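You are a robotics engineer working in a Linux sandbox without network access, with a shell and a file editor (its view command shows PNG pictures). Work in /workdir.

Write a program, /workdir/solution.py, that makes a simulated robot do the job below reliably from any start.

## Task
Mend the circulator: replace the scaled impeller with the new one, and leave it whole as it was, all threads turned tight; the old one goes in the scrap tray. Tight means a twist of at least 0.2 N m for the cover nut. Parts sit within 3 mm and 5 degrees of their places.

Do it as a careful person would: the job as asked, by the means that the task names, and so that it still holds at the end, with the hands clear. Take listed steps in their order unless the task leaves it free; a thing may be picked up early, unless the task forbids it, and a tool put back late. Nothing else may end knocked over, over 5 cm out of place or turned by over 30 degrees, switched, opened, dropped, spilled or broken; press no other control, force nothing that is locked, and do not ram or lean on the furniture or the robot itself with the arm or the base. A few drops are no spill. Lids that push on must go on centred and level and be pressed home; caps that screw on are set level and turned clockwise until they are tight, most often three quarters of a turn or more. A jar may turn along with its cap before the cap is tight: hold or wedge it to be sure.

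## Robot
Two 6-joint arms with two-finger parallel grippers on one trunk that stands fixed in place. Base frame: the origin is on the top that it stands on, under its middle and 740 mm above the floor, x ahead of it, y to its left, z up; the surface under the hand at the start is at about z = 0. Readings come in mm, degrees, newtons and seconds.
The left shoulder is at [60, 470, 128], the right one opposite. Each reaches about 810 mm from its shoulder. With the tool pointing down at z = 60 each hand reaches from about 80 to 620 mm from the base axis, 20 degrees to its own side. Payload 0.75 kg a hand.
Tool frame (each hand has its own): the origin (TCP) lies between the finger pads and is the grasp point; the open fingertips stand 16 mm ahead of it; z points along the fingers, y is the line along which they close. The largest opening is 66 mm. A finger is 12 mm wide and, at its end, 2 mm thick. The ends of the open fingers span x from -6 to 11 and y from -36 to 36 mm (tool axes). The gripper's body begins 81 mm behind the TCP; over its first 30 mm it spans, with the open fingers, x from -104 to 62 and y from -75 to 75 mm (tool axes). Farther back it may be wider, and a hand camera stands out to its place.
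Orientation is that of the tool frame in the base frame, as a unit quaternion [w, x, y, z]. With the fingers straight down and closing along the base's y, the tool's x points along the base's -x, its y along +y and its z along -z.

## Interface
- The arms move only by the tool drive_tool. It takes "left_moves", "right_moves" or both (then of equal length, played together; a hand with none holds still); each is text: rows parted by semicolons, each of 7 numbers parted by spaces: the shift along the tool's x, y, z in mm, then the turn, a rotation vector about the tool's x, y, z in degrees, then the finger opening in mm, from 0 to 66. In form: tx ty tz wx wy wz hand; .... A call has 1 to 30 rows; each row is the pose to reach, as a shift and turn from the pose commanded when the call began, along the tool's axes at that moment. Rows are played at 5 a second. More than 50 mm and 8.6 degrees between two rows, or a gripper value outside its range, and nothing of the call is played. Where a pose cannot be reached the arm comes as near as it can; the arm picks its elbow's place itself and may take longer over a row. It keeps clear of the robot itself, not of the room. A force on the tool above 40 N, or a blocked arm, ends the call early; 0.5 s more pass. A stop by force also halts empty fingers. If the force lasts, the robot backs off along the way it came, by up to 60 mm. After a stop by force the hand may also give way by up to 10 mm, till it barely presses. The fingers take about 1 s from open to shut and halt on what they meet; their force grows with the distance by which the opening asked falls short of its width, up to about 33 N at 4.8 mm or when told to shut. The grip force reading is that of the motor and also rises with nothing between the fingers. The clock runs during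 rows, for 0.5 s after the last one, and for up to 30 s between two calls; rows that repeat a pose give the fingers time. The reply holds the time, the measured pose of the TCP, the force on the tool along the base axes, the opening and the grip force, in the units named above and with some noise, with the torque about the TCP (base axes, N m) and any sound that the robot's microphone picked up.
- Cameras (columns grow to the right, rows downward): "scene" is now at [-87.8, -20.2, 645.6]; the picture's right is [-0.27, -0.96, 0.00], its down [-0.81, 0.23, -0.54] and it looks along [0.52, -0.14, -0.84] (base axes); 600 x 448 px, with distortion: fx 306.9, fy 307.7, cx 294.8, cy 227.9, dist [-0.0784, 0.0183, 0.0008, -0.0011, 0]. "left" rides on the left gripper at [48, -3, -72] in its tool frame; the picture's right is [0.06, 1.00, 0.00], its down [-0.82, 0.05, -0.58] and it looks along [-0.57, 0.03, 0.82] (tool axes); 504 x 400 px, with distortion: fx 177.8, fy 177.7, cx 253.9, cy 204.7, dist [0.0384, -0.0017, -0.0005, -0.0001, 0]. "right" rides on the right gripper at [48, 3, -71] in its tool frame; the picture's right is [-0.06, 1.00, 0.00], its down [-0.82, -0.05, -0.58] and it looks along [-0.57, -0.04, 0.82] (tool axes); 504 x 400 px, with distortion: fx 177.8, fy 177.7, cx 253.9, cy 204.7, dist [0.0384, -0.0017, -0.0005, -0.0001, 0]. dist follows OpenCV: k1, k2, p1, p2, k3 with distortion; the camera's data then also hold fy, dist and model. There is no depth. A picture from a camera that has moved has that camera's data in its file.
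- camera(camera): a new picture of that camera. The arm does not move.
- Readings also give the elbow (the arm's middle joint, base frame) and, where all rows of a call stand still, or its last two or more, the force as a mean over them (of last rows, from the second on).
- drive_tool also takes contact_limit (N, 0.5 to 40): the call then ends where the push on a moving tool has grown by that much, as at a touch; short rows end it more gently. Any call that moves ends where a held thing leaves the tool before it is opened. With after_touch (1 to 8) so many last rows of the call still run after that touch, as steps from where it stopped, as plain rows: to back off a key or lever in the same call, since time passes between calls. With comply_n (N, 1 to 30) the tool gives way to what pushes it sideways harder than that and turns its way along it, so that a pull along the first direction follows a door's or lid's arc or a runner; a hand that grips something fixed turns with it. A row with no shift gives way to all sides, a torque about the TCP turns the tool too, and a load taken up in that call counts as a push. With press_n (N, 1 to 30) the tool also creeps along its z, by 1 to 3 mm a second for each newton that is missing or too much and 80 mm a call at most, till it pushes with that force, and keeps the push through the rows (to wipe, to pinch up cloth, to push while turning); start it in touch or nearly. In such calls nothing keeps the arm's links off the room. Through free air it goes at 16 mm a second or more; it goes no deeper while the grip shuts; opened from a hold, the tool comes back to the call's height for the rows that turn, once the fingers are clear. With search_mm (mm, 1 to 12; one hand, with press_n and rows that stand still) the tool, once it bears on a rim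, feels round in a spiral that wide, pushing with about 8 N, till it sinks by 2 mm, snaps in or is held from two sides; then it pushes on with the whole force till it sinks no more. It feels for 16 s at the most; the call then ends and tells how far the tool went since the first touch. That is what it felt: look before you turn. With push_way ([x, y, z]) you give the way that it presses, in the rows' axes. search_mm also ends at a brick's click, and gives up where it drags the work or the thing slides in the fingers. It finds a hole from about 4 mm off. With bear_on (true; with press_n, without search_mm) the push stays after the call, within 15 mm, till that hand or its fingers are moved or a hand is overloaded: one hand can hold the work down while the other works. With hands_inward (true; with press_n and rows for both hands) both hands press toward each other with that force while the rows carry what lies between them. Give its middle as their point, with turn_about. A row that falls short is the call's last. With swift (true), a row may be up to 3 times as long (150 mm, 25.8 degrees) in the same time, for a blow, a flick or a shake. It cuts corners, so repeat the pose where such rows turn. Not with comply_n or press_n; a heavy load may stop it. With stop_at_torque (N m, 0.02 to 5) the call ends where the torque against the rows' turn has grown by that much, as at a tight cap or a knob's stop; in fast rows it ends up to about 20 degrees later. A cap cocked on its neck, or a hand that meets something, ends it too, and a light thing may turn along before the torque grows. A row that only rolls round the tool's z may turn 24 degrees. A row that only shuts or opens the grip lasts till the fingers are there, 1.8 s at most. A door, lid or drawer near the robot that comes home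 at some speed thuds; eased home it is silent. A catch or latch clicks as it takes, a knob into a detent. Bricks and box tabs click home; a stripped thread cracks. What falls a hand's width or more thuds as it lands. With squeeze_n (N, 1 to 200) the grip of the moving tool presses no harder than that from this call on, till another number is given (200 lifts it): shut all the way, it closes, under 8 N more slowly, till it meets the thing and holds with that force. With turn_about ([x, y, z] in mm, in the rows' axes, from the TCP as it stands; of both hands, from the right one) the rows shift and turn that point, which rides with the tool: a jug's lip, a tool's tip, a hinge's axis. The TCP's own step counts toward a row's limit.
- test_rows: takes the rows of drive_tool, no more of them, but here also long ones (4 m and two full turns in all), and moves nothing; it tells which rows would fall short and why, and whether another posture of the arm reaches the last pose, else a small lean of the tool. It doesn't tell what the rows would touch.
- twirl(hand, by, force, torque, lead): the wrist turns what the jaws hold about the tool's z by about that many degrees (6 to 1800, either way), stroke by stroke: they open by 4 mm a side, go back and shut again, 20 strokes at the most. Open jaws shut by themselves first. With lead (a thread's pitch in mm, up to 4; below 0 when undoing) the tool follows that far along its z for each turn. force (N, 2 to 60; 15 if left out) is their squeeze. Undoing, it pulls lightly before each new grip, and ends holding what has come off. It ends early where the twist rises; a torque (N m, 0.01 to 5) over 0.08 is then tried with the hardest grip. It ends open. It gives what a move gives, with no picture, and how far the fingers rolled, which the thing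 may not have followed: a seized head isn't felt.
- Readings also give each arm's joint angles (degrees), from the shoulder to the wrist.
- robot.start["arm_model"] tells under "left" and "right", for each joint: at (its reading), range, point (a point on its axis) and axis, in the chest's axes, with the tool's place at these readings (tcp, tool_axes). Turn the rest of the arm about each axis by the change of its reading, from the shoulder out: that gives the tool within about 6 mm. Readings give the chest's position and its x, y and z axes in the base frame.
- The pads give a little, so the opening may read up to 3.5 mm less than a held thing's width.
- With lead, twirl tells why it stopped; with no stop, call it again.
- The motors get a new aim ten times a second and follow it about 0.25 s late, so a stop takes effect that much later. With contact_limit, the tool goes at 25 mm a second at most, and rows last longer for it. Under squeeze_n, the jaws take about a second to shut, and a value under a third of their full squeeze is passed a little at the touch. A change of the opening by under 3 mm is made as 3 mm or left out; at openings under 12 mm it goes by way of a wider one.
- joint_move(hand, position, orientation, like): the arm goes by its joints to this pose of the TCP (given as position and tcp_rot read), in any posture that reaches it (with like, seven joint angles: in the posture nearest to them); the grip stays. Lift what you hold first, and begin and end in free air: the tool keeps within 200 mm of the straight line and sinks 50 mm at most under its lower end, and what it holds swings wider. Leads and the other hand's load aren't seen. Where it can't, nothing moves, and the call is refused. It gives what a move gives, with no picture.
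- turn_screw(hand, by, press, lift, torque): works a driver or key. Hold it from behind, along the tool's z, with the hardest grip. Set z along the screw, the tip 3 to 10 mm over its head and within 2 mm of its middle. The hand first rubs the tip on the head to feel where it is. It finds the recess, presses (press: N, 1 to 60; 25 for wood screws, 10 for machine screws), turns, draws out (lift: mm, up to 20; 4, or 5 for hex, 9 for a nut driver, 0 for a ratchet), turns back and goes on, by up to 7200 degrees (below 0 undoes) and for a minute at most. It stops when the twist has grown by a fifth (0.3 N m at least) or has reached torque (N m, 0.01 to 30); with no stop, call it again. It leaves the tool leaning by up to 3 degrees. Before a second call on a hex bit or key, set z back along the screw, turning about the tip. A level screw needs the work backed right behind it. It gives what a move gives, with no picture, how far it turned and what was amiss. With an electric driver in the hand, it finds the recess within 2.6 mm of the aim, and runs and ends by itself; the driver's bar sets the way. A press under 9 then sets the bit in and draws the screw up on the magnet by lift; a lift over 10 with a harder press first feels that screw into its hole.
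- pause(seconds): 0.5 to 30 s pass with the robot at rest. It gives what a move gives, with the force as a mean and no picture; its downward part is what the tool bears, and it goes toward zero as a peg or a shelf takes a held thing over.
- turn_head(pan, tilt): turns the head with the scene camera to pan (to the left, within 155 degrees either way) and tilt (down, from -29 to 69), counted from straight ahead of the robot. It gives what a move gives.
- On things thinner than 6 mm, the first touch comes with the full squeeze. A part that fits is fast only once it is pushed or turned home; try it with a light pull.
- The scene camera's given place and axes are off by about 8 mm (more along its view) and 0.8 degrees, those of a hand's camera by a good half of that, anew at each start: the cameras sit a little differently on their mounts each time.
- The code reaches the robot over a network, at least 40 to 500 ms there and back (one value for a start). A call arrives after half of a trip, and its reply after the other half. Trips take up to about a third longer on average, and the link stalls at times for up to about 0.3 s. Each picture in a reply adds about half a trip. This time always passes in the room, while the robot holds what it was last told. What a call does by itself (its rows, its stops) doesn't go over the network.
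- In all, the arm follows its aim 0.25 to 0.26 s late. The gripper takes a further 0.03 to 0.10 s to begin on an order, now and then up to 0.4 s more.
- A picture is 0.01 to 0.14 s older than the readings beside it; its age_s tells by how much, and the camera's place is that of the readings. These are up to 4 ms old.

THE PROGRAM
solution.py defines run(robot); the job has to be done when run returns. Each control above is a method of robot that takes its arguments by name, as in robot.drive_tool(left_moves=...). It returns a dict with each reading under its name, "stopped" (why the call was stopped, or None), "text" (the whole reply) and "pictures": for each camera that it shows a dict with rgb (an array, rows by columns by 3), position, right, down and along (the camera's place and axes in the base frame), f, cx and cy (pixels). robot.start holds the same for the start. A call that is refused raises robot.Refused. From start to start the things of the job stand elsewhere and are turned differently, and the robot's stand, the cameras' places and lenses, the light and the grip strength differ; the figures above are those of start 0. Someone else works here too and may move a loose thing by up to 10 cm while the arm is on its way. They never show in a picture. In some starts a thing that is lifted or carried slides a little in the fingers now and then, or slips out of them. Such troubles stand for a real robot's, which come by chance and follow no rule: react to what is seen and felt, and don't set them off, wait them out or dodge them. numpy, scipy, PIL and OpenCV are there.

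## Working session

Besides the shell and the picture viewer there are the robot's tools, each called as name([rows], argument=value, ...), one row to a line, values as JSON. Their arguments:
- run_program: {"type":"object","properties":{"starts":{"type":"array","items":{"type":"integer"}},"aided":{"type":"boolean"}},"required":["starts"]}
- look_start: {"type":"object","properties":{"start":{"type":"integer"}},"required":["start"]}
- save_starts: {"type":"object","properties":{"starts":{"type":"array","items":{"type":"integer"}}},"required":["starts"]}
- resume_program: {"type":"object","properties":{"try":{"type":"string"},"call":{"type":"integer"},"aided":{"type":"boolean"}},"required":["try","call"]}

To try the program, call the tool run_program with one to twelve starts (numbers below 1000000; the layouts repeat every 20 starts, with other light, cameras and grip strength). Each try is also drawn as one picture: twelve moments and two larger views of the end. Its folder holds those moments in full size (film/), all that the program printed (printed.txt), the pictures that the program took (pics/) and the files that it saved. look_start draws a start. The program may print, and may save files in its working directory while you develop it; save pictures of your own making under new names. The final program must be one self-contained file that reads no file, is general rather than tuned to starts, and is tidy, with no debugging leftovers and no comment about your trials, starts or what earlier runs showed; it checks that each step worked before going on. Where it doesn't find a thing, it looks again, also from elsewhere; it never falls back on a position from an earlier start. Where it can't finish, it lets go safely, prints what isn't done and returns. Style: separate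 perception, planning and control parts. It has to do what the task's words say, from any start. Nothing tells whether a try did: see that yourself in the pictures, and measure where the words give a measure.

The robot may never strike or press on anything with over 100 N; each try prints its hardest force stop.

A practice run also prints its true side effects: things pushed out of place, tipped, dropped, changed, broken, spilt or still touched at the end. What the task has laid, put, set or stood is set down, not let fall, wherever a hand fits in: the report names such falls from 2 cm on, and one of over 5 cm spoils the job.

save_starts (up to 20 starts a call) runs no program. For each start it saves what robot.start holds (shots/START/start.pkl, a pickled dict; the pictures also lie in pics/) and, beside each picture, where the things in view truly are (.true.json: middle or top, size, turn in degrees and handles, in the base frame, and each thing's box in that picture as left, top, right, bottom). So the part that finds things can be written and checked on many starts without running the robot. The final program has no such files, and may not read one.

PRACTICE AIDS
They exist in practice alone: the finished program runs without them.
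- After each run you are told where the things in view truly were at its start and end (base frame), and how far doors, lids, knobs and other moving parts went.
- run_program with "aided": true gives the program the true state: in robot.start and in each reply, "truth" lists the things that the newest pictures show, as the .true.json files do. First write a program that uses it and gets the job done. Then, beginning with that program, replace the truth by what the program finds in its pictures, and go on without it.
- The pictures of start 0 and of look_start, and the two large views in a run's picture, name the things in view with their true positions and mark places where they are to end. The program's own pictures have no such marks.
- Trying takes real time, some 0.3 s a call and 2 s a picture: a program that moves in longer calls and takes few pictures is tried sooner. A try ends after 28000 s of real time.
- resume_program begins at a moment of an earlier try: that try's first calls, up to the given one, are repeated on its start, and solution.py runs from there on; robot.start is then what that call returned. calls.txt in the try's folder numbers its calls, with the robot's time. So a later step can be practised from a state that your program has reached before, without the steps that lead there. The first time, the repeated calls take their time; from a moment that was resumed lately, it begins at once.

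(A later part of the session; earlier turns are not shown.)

View /workdir/tmp/sc00.png

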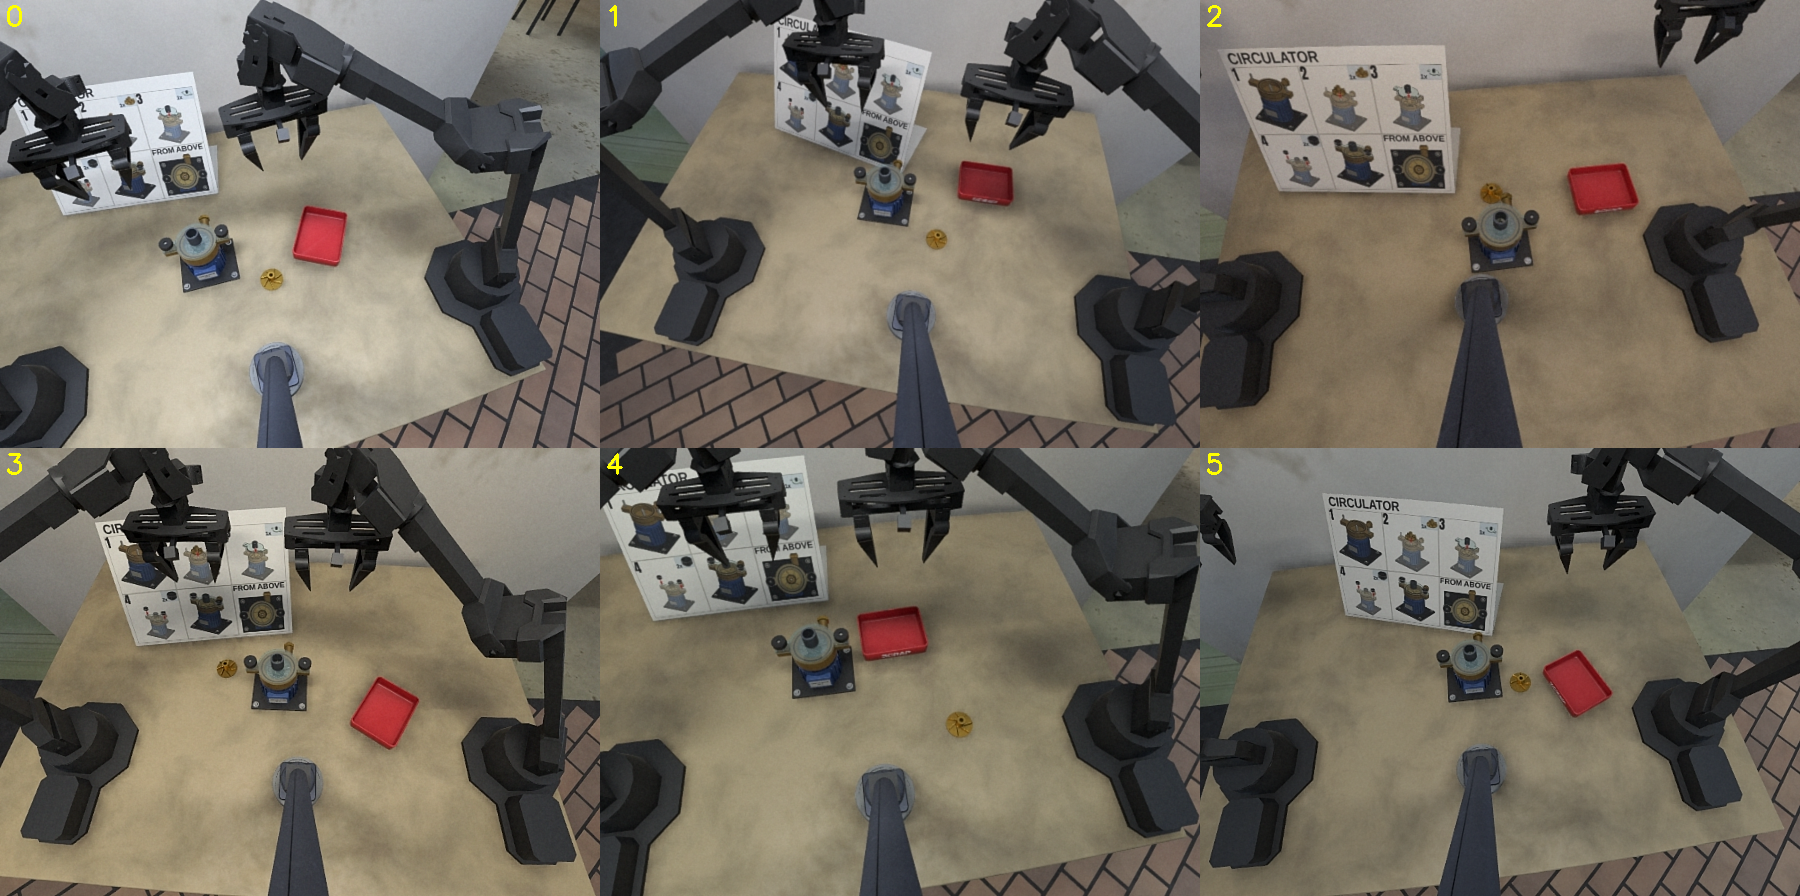

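View /workdir/tmp/sc01.png

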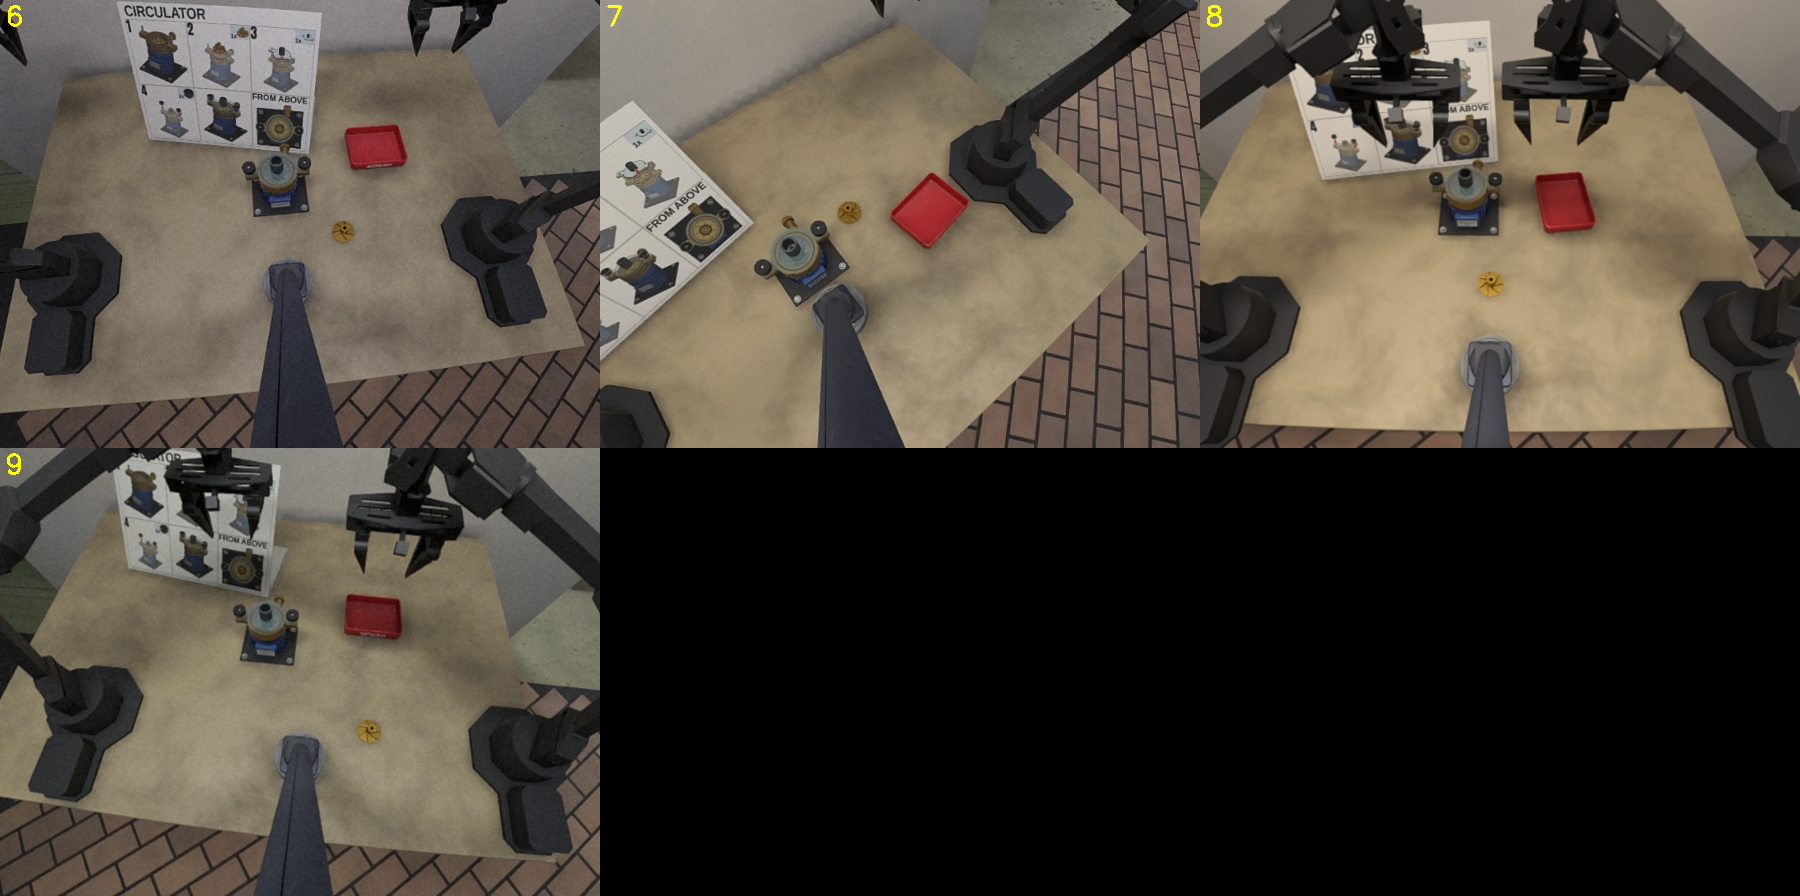

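View /workdir/tmp/sc10.png

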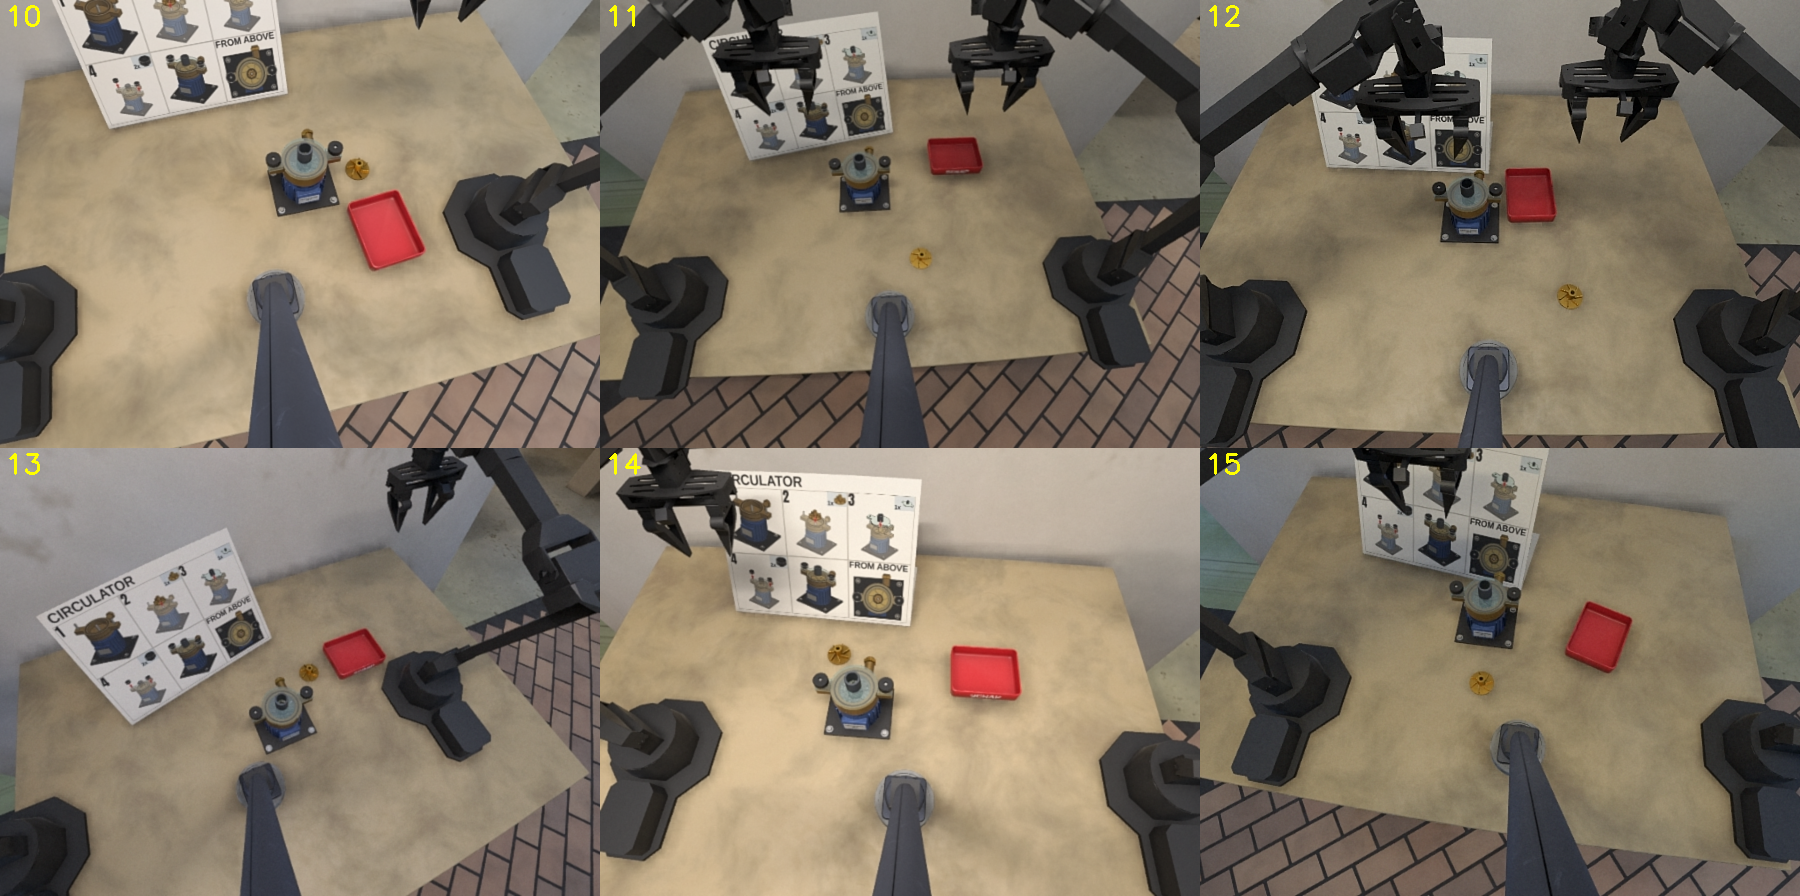

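View /workdir/tmp/sc11.png

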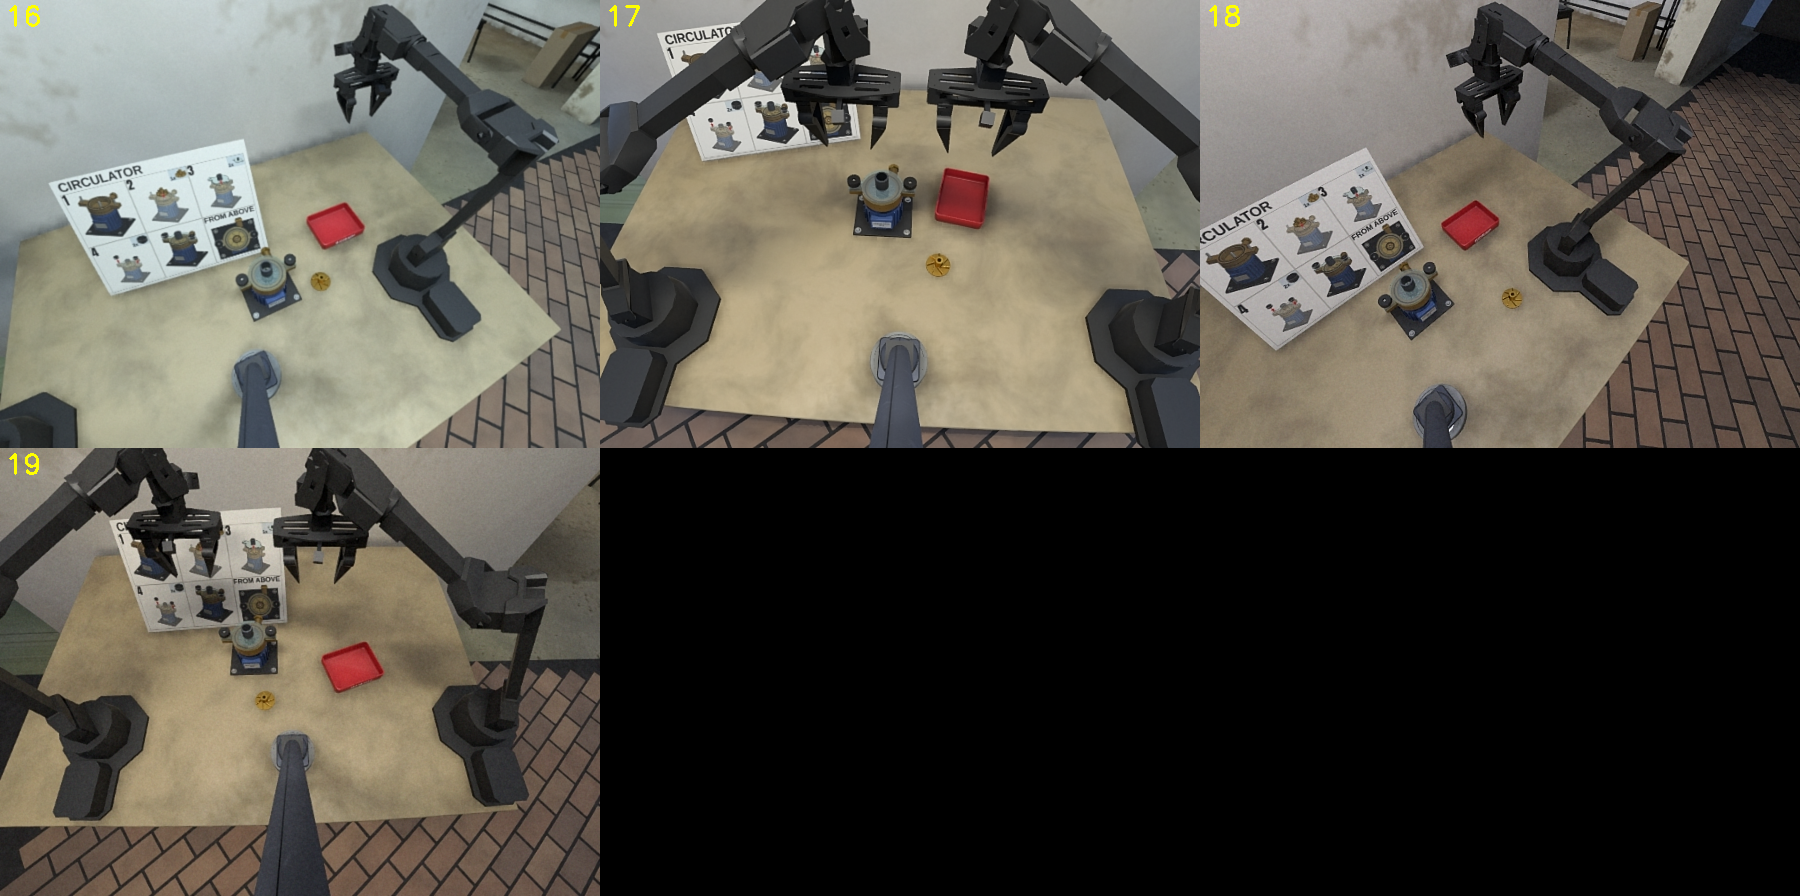

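```bash
cd /workdir; python3 - <<E
import json,pickle
for i in range(20):
    th={}
    for c in ('scene','left','right'):
        for x in json.load(open(f'shots/{i}/pics/000_{c}.true.json'))['things']:
            if 'centre' in x: th.setdefault(x['name'],x)
    d=pickle.load(open(f'shots/{i}/start.pkl','rb'))
    f=lambda n:(str([int(v) for v in th[n]['centre'][:2]])+' '+str(int(th[n]['yaw']))) if n in th else None
    print(i,'pump',f('pump cover'),'new',f('new impeller'),'tray',f('scrap tray'),'leaf',f('leaflet'),'L',[int(v) for v in d['left_position']],'R',[int(v) for v in d['right_position']],d['head pan, tilt'],d['pictures']['scene']['position'], set(th)-{'pump cover','new impeller','scrap tray','leaflet','cover nut','scaled impeller'}, th['pump cover']['size'],th['pump cover']['centre'][2])
E
```

```text
0 pump [270, 100] -90 new [194, -33] 66 tray [267, -172] 152 leaf [592, 248] -96 L [293, 198, 290] R [274, -85, 289] [-15.6, 57.6] [-87.8 -20.2 645.6] set() [134.0, 84.0, 36.0] 124.0
1 pump [270, 100] -90 new [194, -38] 85 tray [370, -150] -90 leaf [514, 253] -106 L [306, 176, 290] R [270, -99, 290] [8.7, 64.2] [-94.4  10.1 637.5] set() [134.0, 84.0, 36.0] 124.0
2 pump [120, -50] -90 new [246, -48] -39 tray [220, -300] -90 leaf [380, 229] -98 L [396, 469, 284] R [308, -372, 291] [-7.1, 66.8] [-97.9  -7.8 634.5] set() [134.0, 84.0, 36.0] 124.0
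3 pump [220, 50] -90 new [272, 188] -5 tray [165, -194] 148 leaf [454, 248] -82 L [294, 195, 290] R [284, -45, 289] [2.0, 61.4] [-90.    2.5 640.8] set() [134.0, 84.0, 36.0] 124.0
4 pump [270, 100] -90 new [116, -159] -154 tray [338, -56] -88 leaf [559, 289] -90 L [318, 154, 290] R [281, -60, 288] [-7.7, 62.7] [-92.3  -9.2 639.2] set() [134.0, 84.0, 36.0] 124.0
5 pump [220, 0] -90 new [199, -112] 88 tray [176, -245] -158 leaf [490, 116] -106 L [396, 469, 283] R [278, -217, 291] [-5.9, 64.3] [-94.2  -6.9 637.3] set() [134.0, 84.0, 36.0] 124.0
6 pump [220, 0] -90 new [109, -136] -122 tray [320, -250] -90 leaf [461, 102] -103 L [396, 471, 283] R [332, -292, 291] [-5.3, 68.8] [-100.5   -5.6  632.4] set() [134.0, 84.0, 36.0] 124.0
7 pump [120, 0] -90 new [166, -135] 27 tray [58, -270] 99 leaf [335, 264] -81 L [299, 469, 323] R [249, -336, 348] [-38.7, 68.8] [-113.4  -37.4  632.4] set() [134.0, 84.0, 36.0] 124.0
8 pump [320, 50] -90 new [157, 0] -151 tray [345, -159] 7 leaf [533, 208] -82 L [264, 116, 290] R [273, -91, 289] [1.9, 60.0] [-88.2   2.4 642.5] set() [134.0, 84.0, 36.0] 124.0
9 pump [270, 100] -90 new [77, -145] 11 tray [370, -150] -90 leaf [535, 317] -99 L [317, 158, 290] R [266, -111, 289] [6.0, 65.2] [-95.6   6.7 636.3] set() [134.0, 84.0, 36.0] 124.0
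10 pump [220, -100] -90 new [238, -224] 73 tray [88, -233] 5 leaf None L [300, 469, 324] R [284, -307, 320] [-11.9, 68.8] [-101.6  -12.3  632.4] set() [134.0, 84.0, 36.0] 124.0
11 pump [320, 50] -90 new [132, -79] -151 tray [420, -200] -90 leaf [582, 189] -79 L [318, 154, 290] R [302, -182, 290] [-3.5, 64.3] [-94.   -4.1 637.4] set() [134.0, 84.0, 36.0] 124.0
12 pump [320, 50] -90 new [147, -162] 53 tray [390, -86] 3 leaf [564, 219] -92 L [271, 97, 289] R [311, -167, 290] [1.0, 59.5] [-87.5   1.2 643.2] set() [134.0, 84.0, 36.0] 124.0
13 pump [120, -100] -90 new [221, -217] 2 tray [220, -350] -90 leaf None L [300, 471, 324] R [300, -469, 324] [-24.3, 59.8] [-94.3 -29.7 642.6] set() [134.0, 84.0, 36.0] 124.0
14 pump [170, 100] -90 new [300, 163] -19 tray None leaf [490, 218] -92 L [306, 328, 290] R [300, -470, 324] [4.7, 61.8] [-90.7   5.7 640.2] set() [134.0, 84.0, 36.0] 124.0
15 pump [270, 100] -90 new [128, 89] 15 tray [267, -149] -18 leaf [500, 227] -99 L [294, 196, 290] R [300, -469, 323] [8.8, 67.9] [-99.8   9.3 633.3] set() [134.0, 84.0, 36.0] 124.0
16 pump [170, -100] -90 new [139, -230] -55 tray [270, -350] -90 leaf None L [396, 468, 284] R [378, -443, 291] [-26.3, 54.6] [-89.5 -34.9 649.7] set() [134.0, 84.0, 36.0] 124.0
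17 pump [320, 50] -90 new [203, -74] 142 tray [371, -131] 169 leaf None L [273, 93, 289] R [272, -94, 289] [3.2, 59.0] [-86.9   4.1 643.7] set() [134.0, 84.0, 36.0] 124.0
18 pump [220, -100] -90 new [79, -279] -104 tray [320, -350] -90 leaf None L [300, 469, 323] R [304, -427, 319] [-43.9, 52.7] [-101.8  -56.1  652.2] set() [134.0, 84.0, 36.0] 124.0
19 pump [270, 100] -90 new [140, 68] 162 tray [224, -167] -71 leaf [472, 220] -87 L [304, 181, 290] R [281, -59, 289] [-1.3, 64.3] [-93.9  -1.6 637.3] set() [134.0, 84.0, 36.0] 124.0
```

```bash
cd /workdir; python3 -c "
import cv2,numpy as np
im=cv2.imread('shots/2/pics/000_scene.png')[40:200,10:270]
a=cv2.resize(im,None,fx=5,fy=5,interpolation=cv2.INTER_CUBIC)
cv2.imwrite('tmp/leaf.png',a)
ims=[cv2.resize(cv2.imread(f'shots/{i}/pics/000_{c}.png'),None,fx=1.2,fy=1.2,interpolation=cv2.INTER_CUBIC) for i,c in [(0,'left'),(1,'left'),(8,'left'),(12,'left'),(17,'left'),(3,'right')]]
cv2.imwrite('tmp/h.png',np.vstack([np.hstack(ims[:3]),np.hstack(ims[3:])]))
"
```

```text
(no output)
```

View /workdir/tmp/leaf.png

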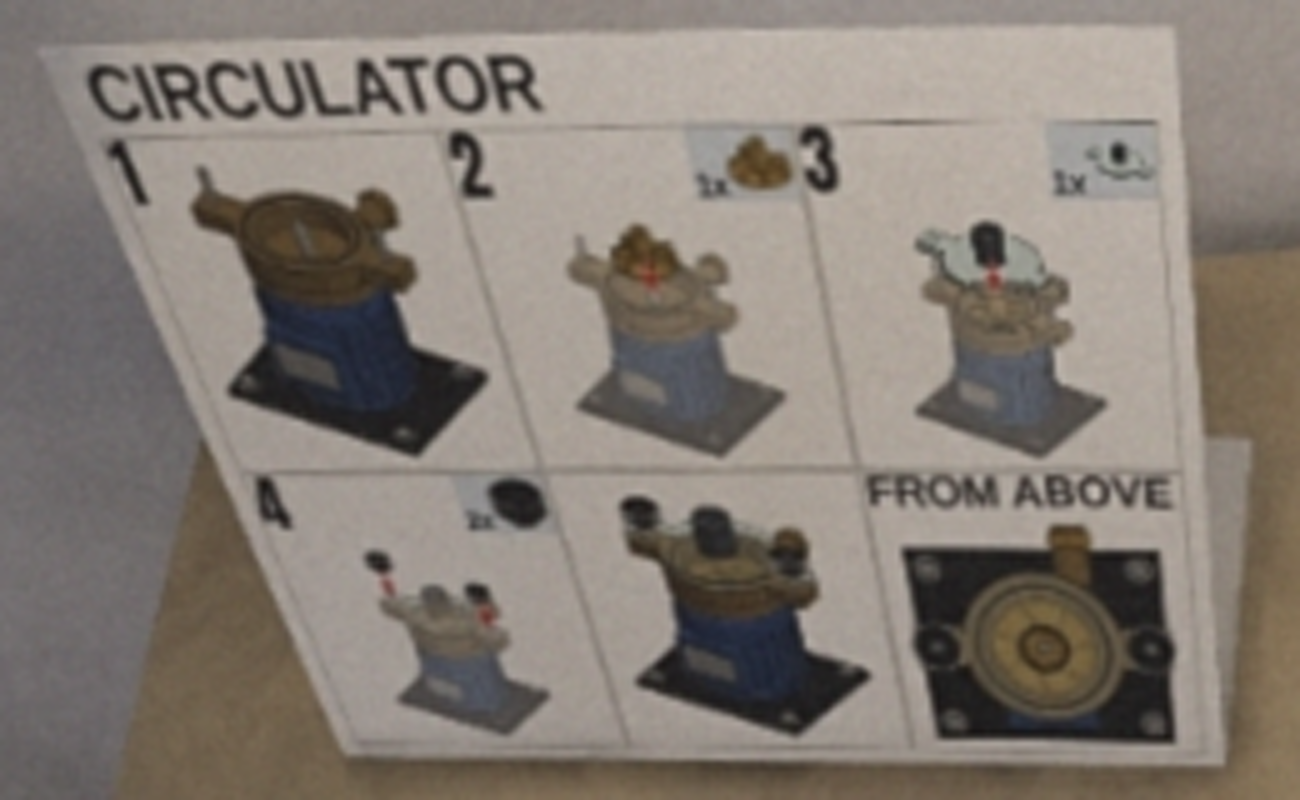

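View /workdir/tmp/h.png

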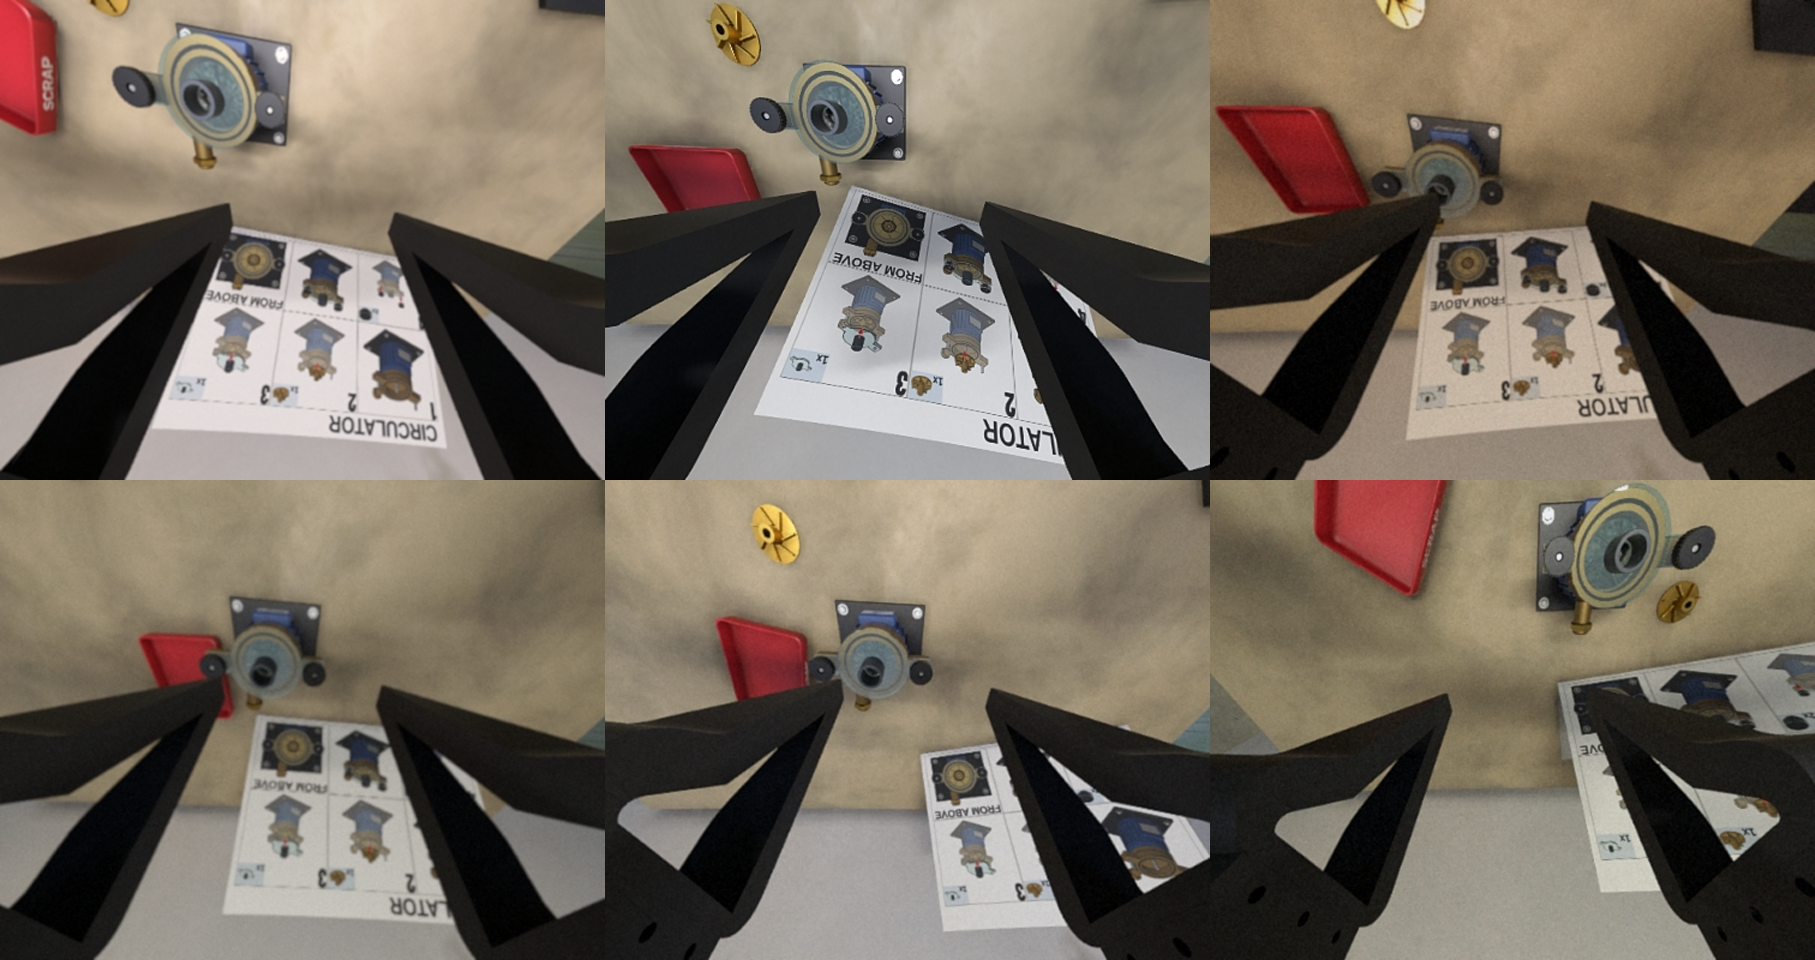

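```bash
cd /workdir; mkdir -p dev; cat > dev/base.py <<'E'
import numpy as np, cv2, pickle, time
from scipy.spatial.transform import Rotation as Rot
np.set_printoptions(precision=2, suppress=True, linewidth=200)
DOWN=np.diag([-1.,1,-1])
def q2R(q): return Rot.from_quat([q[1],q[2],q[3],q[0]]).as_matrix()
def rv(R): return np.degrees(Rot.from_matrix(R).as_rotvec())
def Rv(v): return Rot.from_rotvec(np.radians(v)).as_matrix()
def down(yaw): return Rv([0,0,yaw])@DOWN
LOG=[]
class Rec:
    def __init__(s,robot):
        s.r=robot; s.last=robot.start; LOG.append(('start',{},robot.start)); s.Refused=robot.Refused
    def __getattr__(s,n):
        def f(**k):
            r=getattr(s.r,n)(**k); LOG.append((n,k,r))
            if 'left_position' in r: s.last=r
            return r
        return f
def dump():
    pickle.dump(LOG,open('log.pkl','wb'))
class Arm:
    def __init__(s,rec,side):
        s.rec=rec; s.side=side; s.cp,s.cR=s.p.copy(),s.R.copy(); s.open=66
    @property
    def p(s): return np.array(s.rec.last[s.side+'_position'],float)
    @property
    def R(s): return q2R(s.rec.last[s.side+'_tcp_rot'])
    def get(s,k): return s.rec.last[s.side+'_'+k]
    def rows(s,poses,**k):
        t=[]
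        for p,R,o in poses:
            t.append(' '.join('%.2f'%v for v in [*(s.cR.T@(p-s.cp)),*rv(s.cR.T@R),o]))
        r=s.rec.drive_tool(**{s.side+'_moves':';'.join(t)},**k)
        s.cp,s.cR,s.open=poses[-1]
        return r
    def go(s,p=None,R=None,o=None,step=30,astep=8,hold=0,**k):
        p=s.cp if p is None else np.array(p,float); R=s.cR if R is None else R; o=s.open if o is None else o
        w=rv(s.cR.T@R); n=int(max(1,np.ceil(np.linalg.norm(p-s.cp)/step),np.ceil(np.linalg.norm(w)/astep)))
        poses=[(s.cp+(p-s.cp)*i/n,s.cR@Rv(w*i/n),o) for i in range(1,n+1)]+[(p,R,o)]*hold
        for i in range(0,len(poses),30): r=s.rows(poses[i:i+30],**k)
        return r
    def rep(s,tag=''):
        r=s.rec.last
        print(len(LOG)-1,tag,'t',r['time'],'cmd',s.cp,'p',s.p,'d',s.p-s.cp,'dR',rv(s.R@s.cR.T),'F',s.get('wrist_force'),'M',s.get('moment'),'w',s.get('width'),s.get('grip_force'),r.get('stopped'),list(r.get('pictures',{})))
E
cat > dev/e1.py <<'E'
def run(robot):
    r=Rec(robot); L=Arm(r,'left'); Rr=Arm(r,'right')
    try:
        t0=time.time()
        x=Rr.go([280,-300,300],DOWN); Rr.rep(); print(x['text']); print(x.keys(), time.time()-t0)
        x=r.camera(camera='scene'); print(x['text'],x.keys())
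        for p,yaw,tilt in [([270,100,220],0,0),([270,100,180],0,0),([290,100,165],0,0),([270,156,170],0,0),([270,156,150],0,0),([270,100,180],-45,0),([270,100,180],-90,0),([270,100,180],-135,0),([270,100,200],-180,0),([270,100,200],-90,0),([270,100,200],0,0)]:
            L.go(p,down(yaw)); L.rep()
            if not r.last.get('pictures'): r.camera(camera='left')
        for d in [(1,0,0),(1,0,0),(1,0,0),(2,0,0),(-1,0,0),(-1,0,0),(-1,0,0),(-2,0,0),(-3,0,0),(0,2,0),(0,2,0),(0,2,0),(0,-2,0),(0,-2,0),(0,-2,0),(0,0,2),(0,0,2),(0,0,2),(0,0,-2),(0,0,-2),(0,0,-2)]:
            L.go(L.cp+d); L.rep()
        print(r.pause(seconds=1)['text'])
        print(time.time()-t0)
    finally: dump()
E
cat dev/base.py dev/e1.py > solution.py
```

```text
(no output)
```

run_program(starts=[0], aided=true)

```text
start 0: the program ran to its end; ended at 39 s after 46 calls; force stops 0; side effects: none; picture: runs/002_start0/film.png
truly, at the start (base frame, mm): new impeller middle [194.0, -33.0, 13.0], turned 66.0 degrees; pump cover middle [270.0, 100.0, 124.0], turned -90.0 degrees; cover nut middle [270.0, 156.0, 122.0], turned -90.0 degrees; cover nut middle [270.0, 44.0, 122.0], turned -90.0 degrees; scaled impeller middle [270.0, 100.0, 105.0], turned -90.0 degrees; scrap tray top [267.0, -172.0, 4.0], turned 152.0 degrees; scrap tray middle [267.0, -172.0, 15.0], turned 152.0 degrees; leaflet middle [592.0, 248.0, 133.0], turned -96.0 degrees
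truly, at the end (base frame, mm): new impeller middle [194.0, -33.0, 13.0], turned 66.0 degrees; pump cover middle [270.0, 100.0, 124.0], turned -90.0 degrees; cover nut middle [270.0, 156.0, 122.0], turned -90.0 degrees; cover nut middle [270.0, 44.0, 122.0], turned -90.0 degrees; scaled impeller middle [270.0, 100.0, 105.0], turned -90.0 degrees; scrap tray top [267.0, -172.0, 4.0], turned 152.0 degrees; scrap tray middle [267.0, -172.0, 15.0], turned 152.0 degrees; leaflet middle [592.0, 248.0, 133.0], turned -96.0 degrees
0 None []
35  t 30.1 cmd [267. 104. 200.] p [268.9 102.9 194.6] d [ 1.9 -1.1 -5.4] dR [0.92 0.34 0.  ] F [5.8, -10.7, 2.8] M [0.1, 0.04, -0.03] w 65.9 0.1 None []
36  t 30.9 cmd [267. 106. 200.] p [267.8 104.6 194.6] d [ 0.8 -1.4 -5.4] dR [0.92 0.34 0.  ] F [6.2, -11.4, 2.7] M [0.12, 0.07, 0.04] w 65.9 0.1 None []
37  t 31.6 cmd [267. 104. 200.] p [267.6 104.9 194.7] d [ 0.6  0.9 -5.3] dR [0.92 0.34 0.  ] F [0.7, -0.4, -2.0] M [-0.11, -0.02, -0.05] w 65.9 0.1 None []
38  t 32.4 cmd [267. 102. 200.] p [267.9 104.3 197. ] d [ 0.9  2.3 -3. ] dR [0.69 0.23 0.  ] F [-2.1, 5.7, -4.8] M [-0.14, -0.06, -0.08] w 65.9 0.1 None []
39  t 33.1 cmd [267. 100. 200.] p [268.3 102.9 199.7] d [ 1.3  2.9 -0.3] dR [0.46 0.   0.  ] F [-4.0, 9.6, -4.2] M [-0.09, -0.05, -0.11] w 65.9 0.1 None []
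40  t 33.9 cmd [267. 100. 202.] p [268.6 102.5 202.2] d [1.6 2.5 0.2] dR [0.46 0.   0.  ] F [-4.0, 9.8, -4.6] M [-0.1, -0.05, -0.07] w 65.9 0.1 None []
41  t 34.7 cmd [267. 100. 204.] p [268.5 102.2 203.3] d [ 1.5  2.2 -0.7] dR [0.46 0.   0.  ] F [-5.3, 9.6, -3.2] M [-0.11, -0.03, -0.13] w 65.9 0.0 None []
42  t 35.4 cmd [267. 100. 206.] p [268.2 102.3 204.5] d [ 1.2  2.3 -1.5] dR [0.46 0.11 0.  ] F [-3.2, 8.0, -5.0] M [-0.08, -0.04, -0.07] w 65.9 0.1 None []
43  t 36.2 cmd [267. 100. 204.] p [268.3 102.  205. ] d [1.3 2.  1. ] dR [0.46 0.11 0.  ] F [-3.5, 8.5, -2.6] M [0.1, 0.07, -0.1] w 65.9 0.0 None []
44  t 37.0 cmd [267. 100. 202.] p [268.8 100.5 204.9] d [1.8 0.5 2.9] dR [-0.   -0.23  0.  ] F [0.1, 1.0, 1.7] M [0.07, 0.08, -0.06] w 65.9 0.0 None []
45  t 37.8 cmd [267. 100. 200.] p [268.9 100.4 202.8] d [1.9 0.4 2.8] dR [-0.   -0.23  0.  ] F [0.9, -2.1, 3.2] M [0.06, 0.09, -0.01] w 65.9 0.0 None []
time: 39.3
left_position: [268.8, 100.5, 202.5]
left_tcp_rot: [0.002, 0.0, 1.0, 0.0]
left_wrist_force: [0.1, -1.9, 4.0]
left_mean force: [1.65, -1.75, 3.41]
left_moment: [0.09, 0.06, -0.06]
left_width: 65.9
left_grip_force: 0.0
left_joint angles: [60.6, 12.8, 0.0, 78.2, -0.1, 89.0, 60.6]
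left_elbow: [120.8, 362.1, 407.1]
right_position: [279.0, -302.7, 298.8]
right_tcp_rot: [-0.004, 0.002, 1.0, 0.005]
right_wrist_force: [1.4, 1.1, 0.4]
right_mean force: [1.08, 1.53, 0.62]
right_moment: [-0.03, 0.01, -0.11]
right_width: 65.9
right_grip_force: 0.1
right_joint angles: [36.9, -14.5, 0.0, 92.0, 0.8, 102.5, 37.2]
right_elbow: [46.3, -481.0, 433.0]
chest position: [-0.0, 0.1, 128.0]
chest axes: [[1.0, 0.0, 0.0], [0.0, 1.0, 0.0], [0.0, 0.0, 1.0]]
head pan, tilt: [-15.6, 57.6]
61.296191692352295
```

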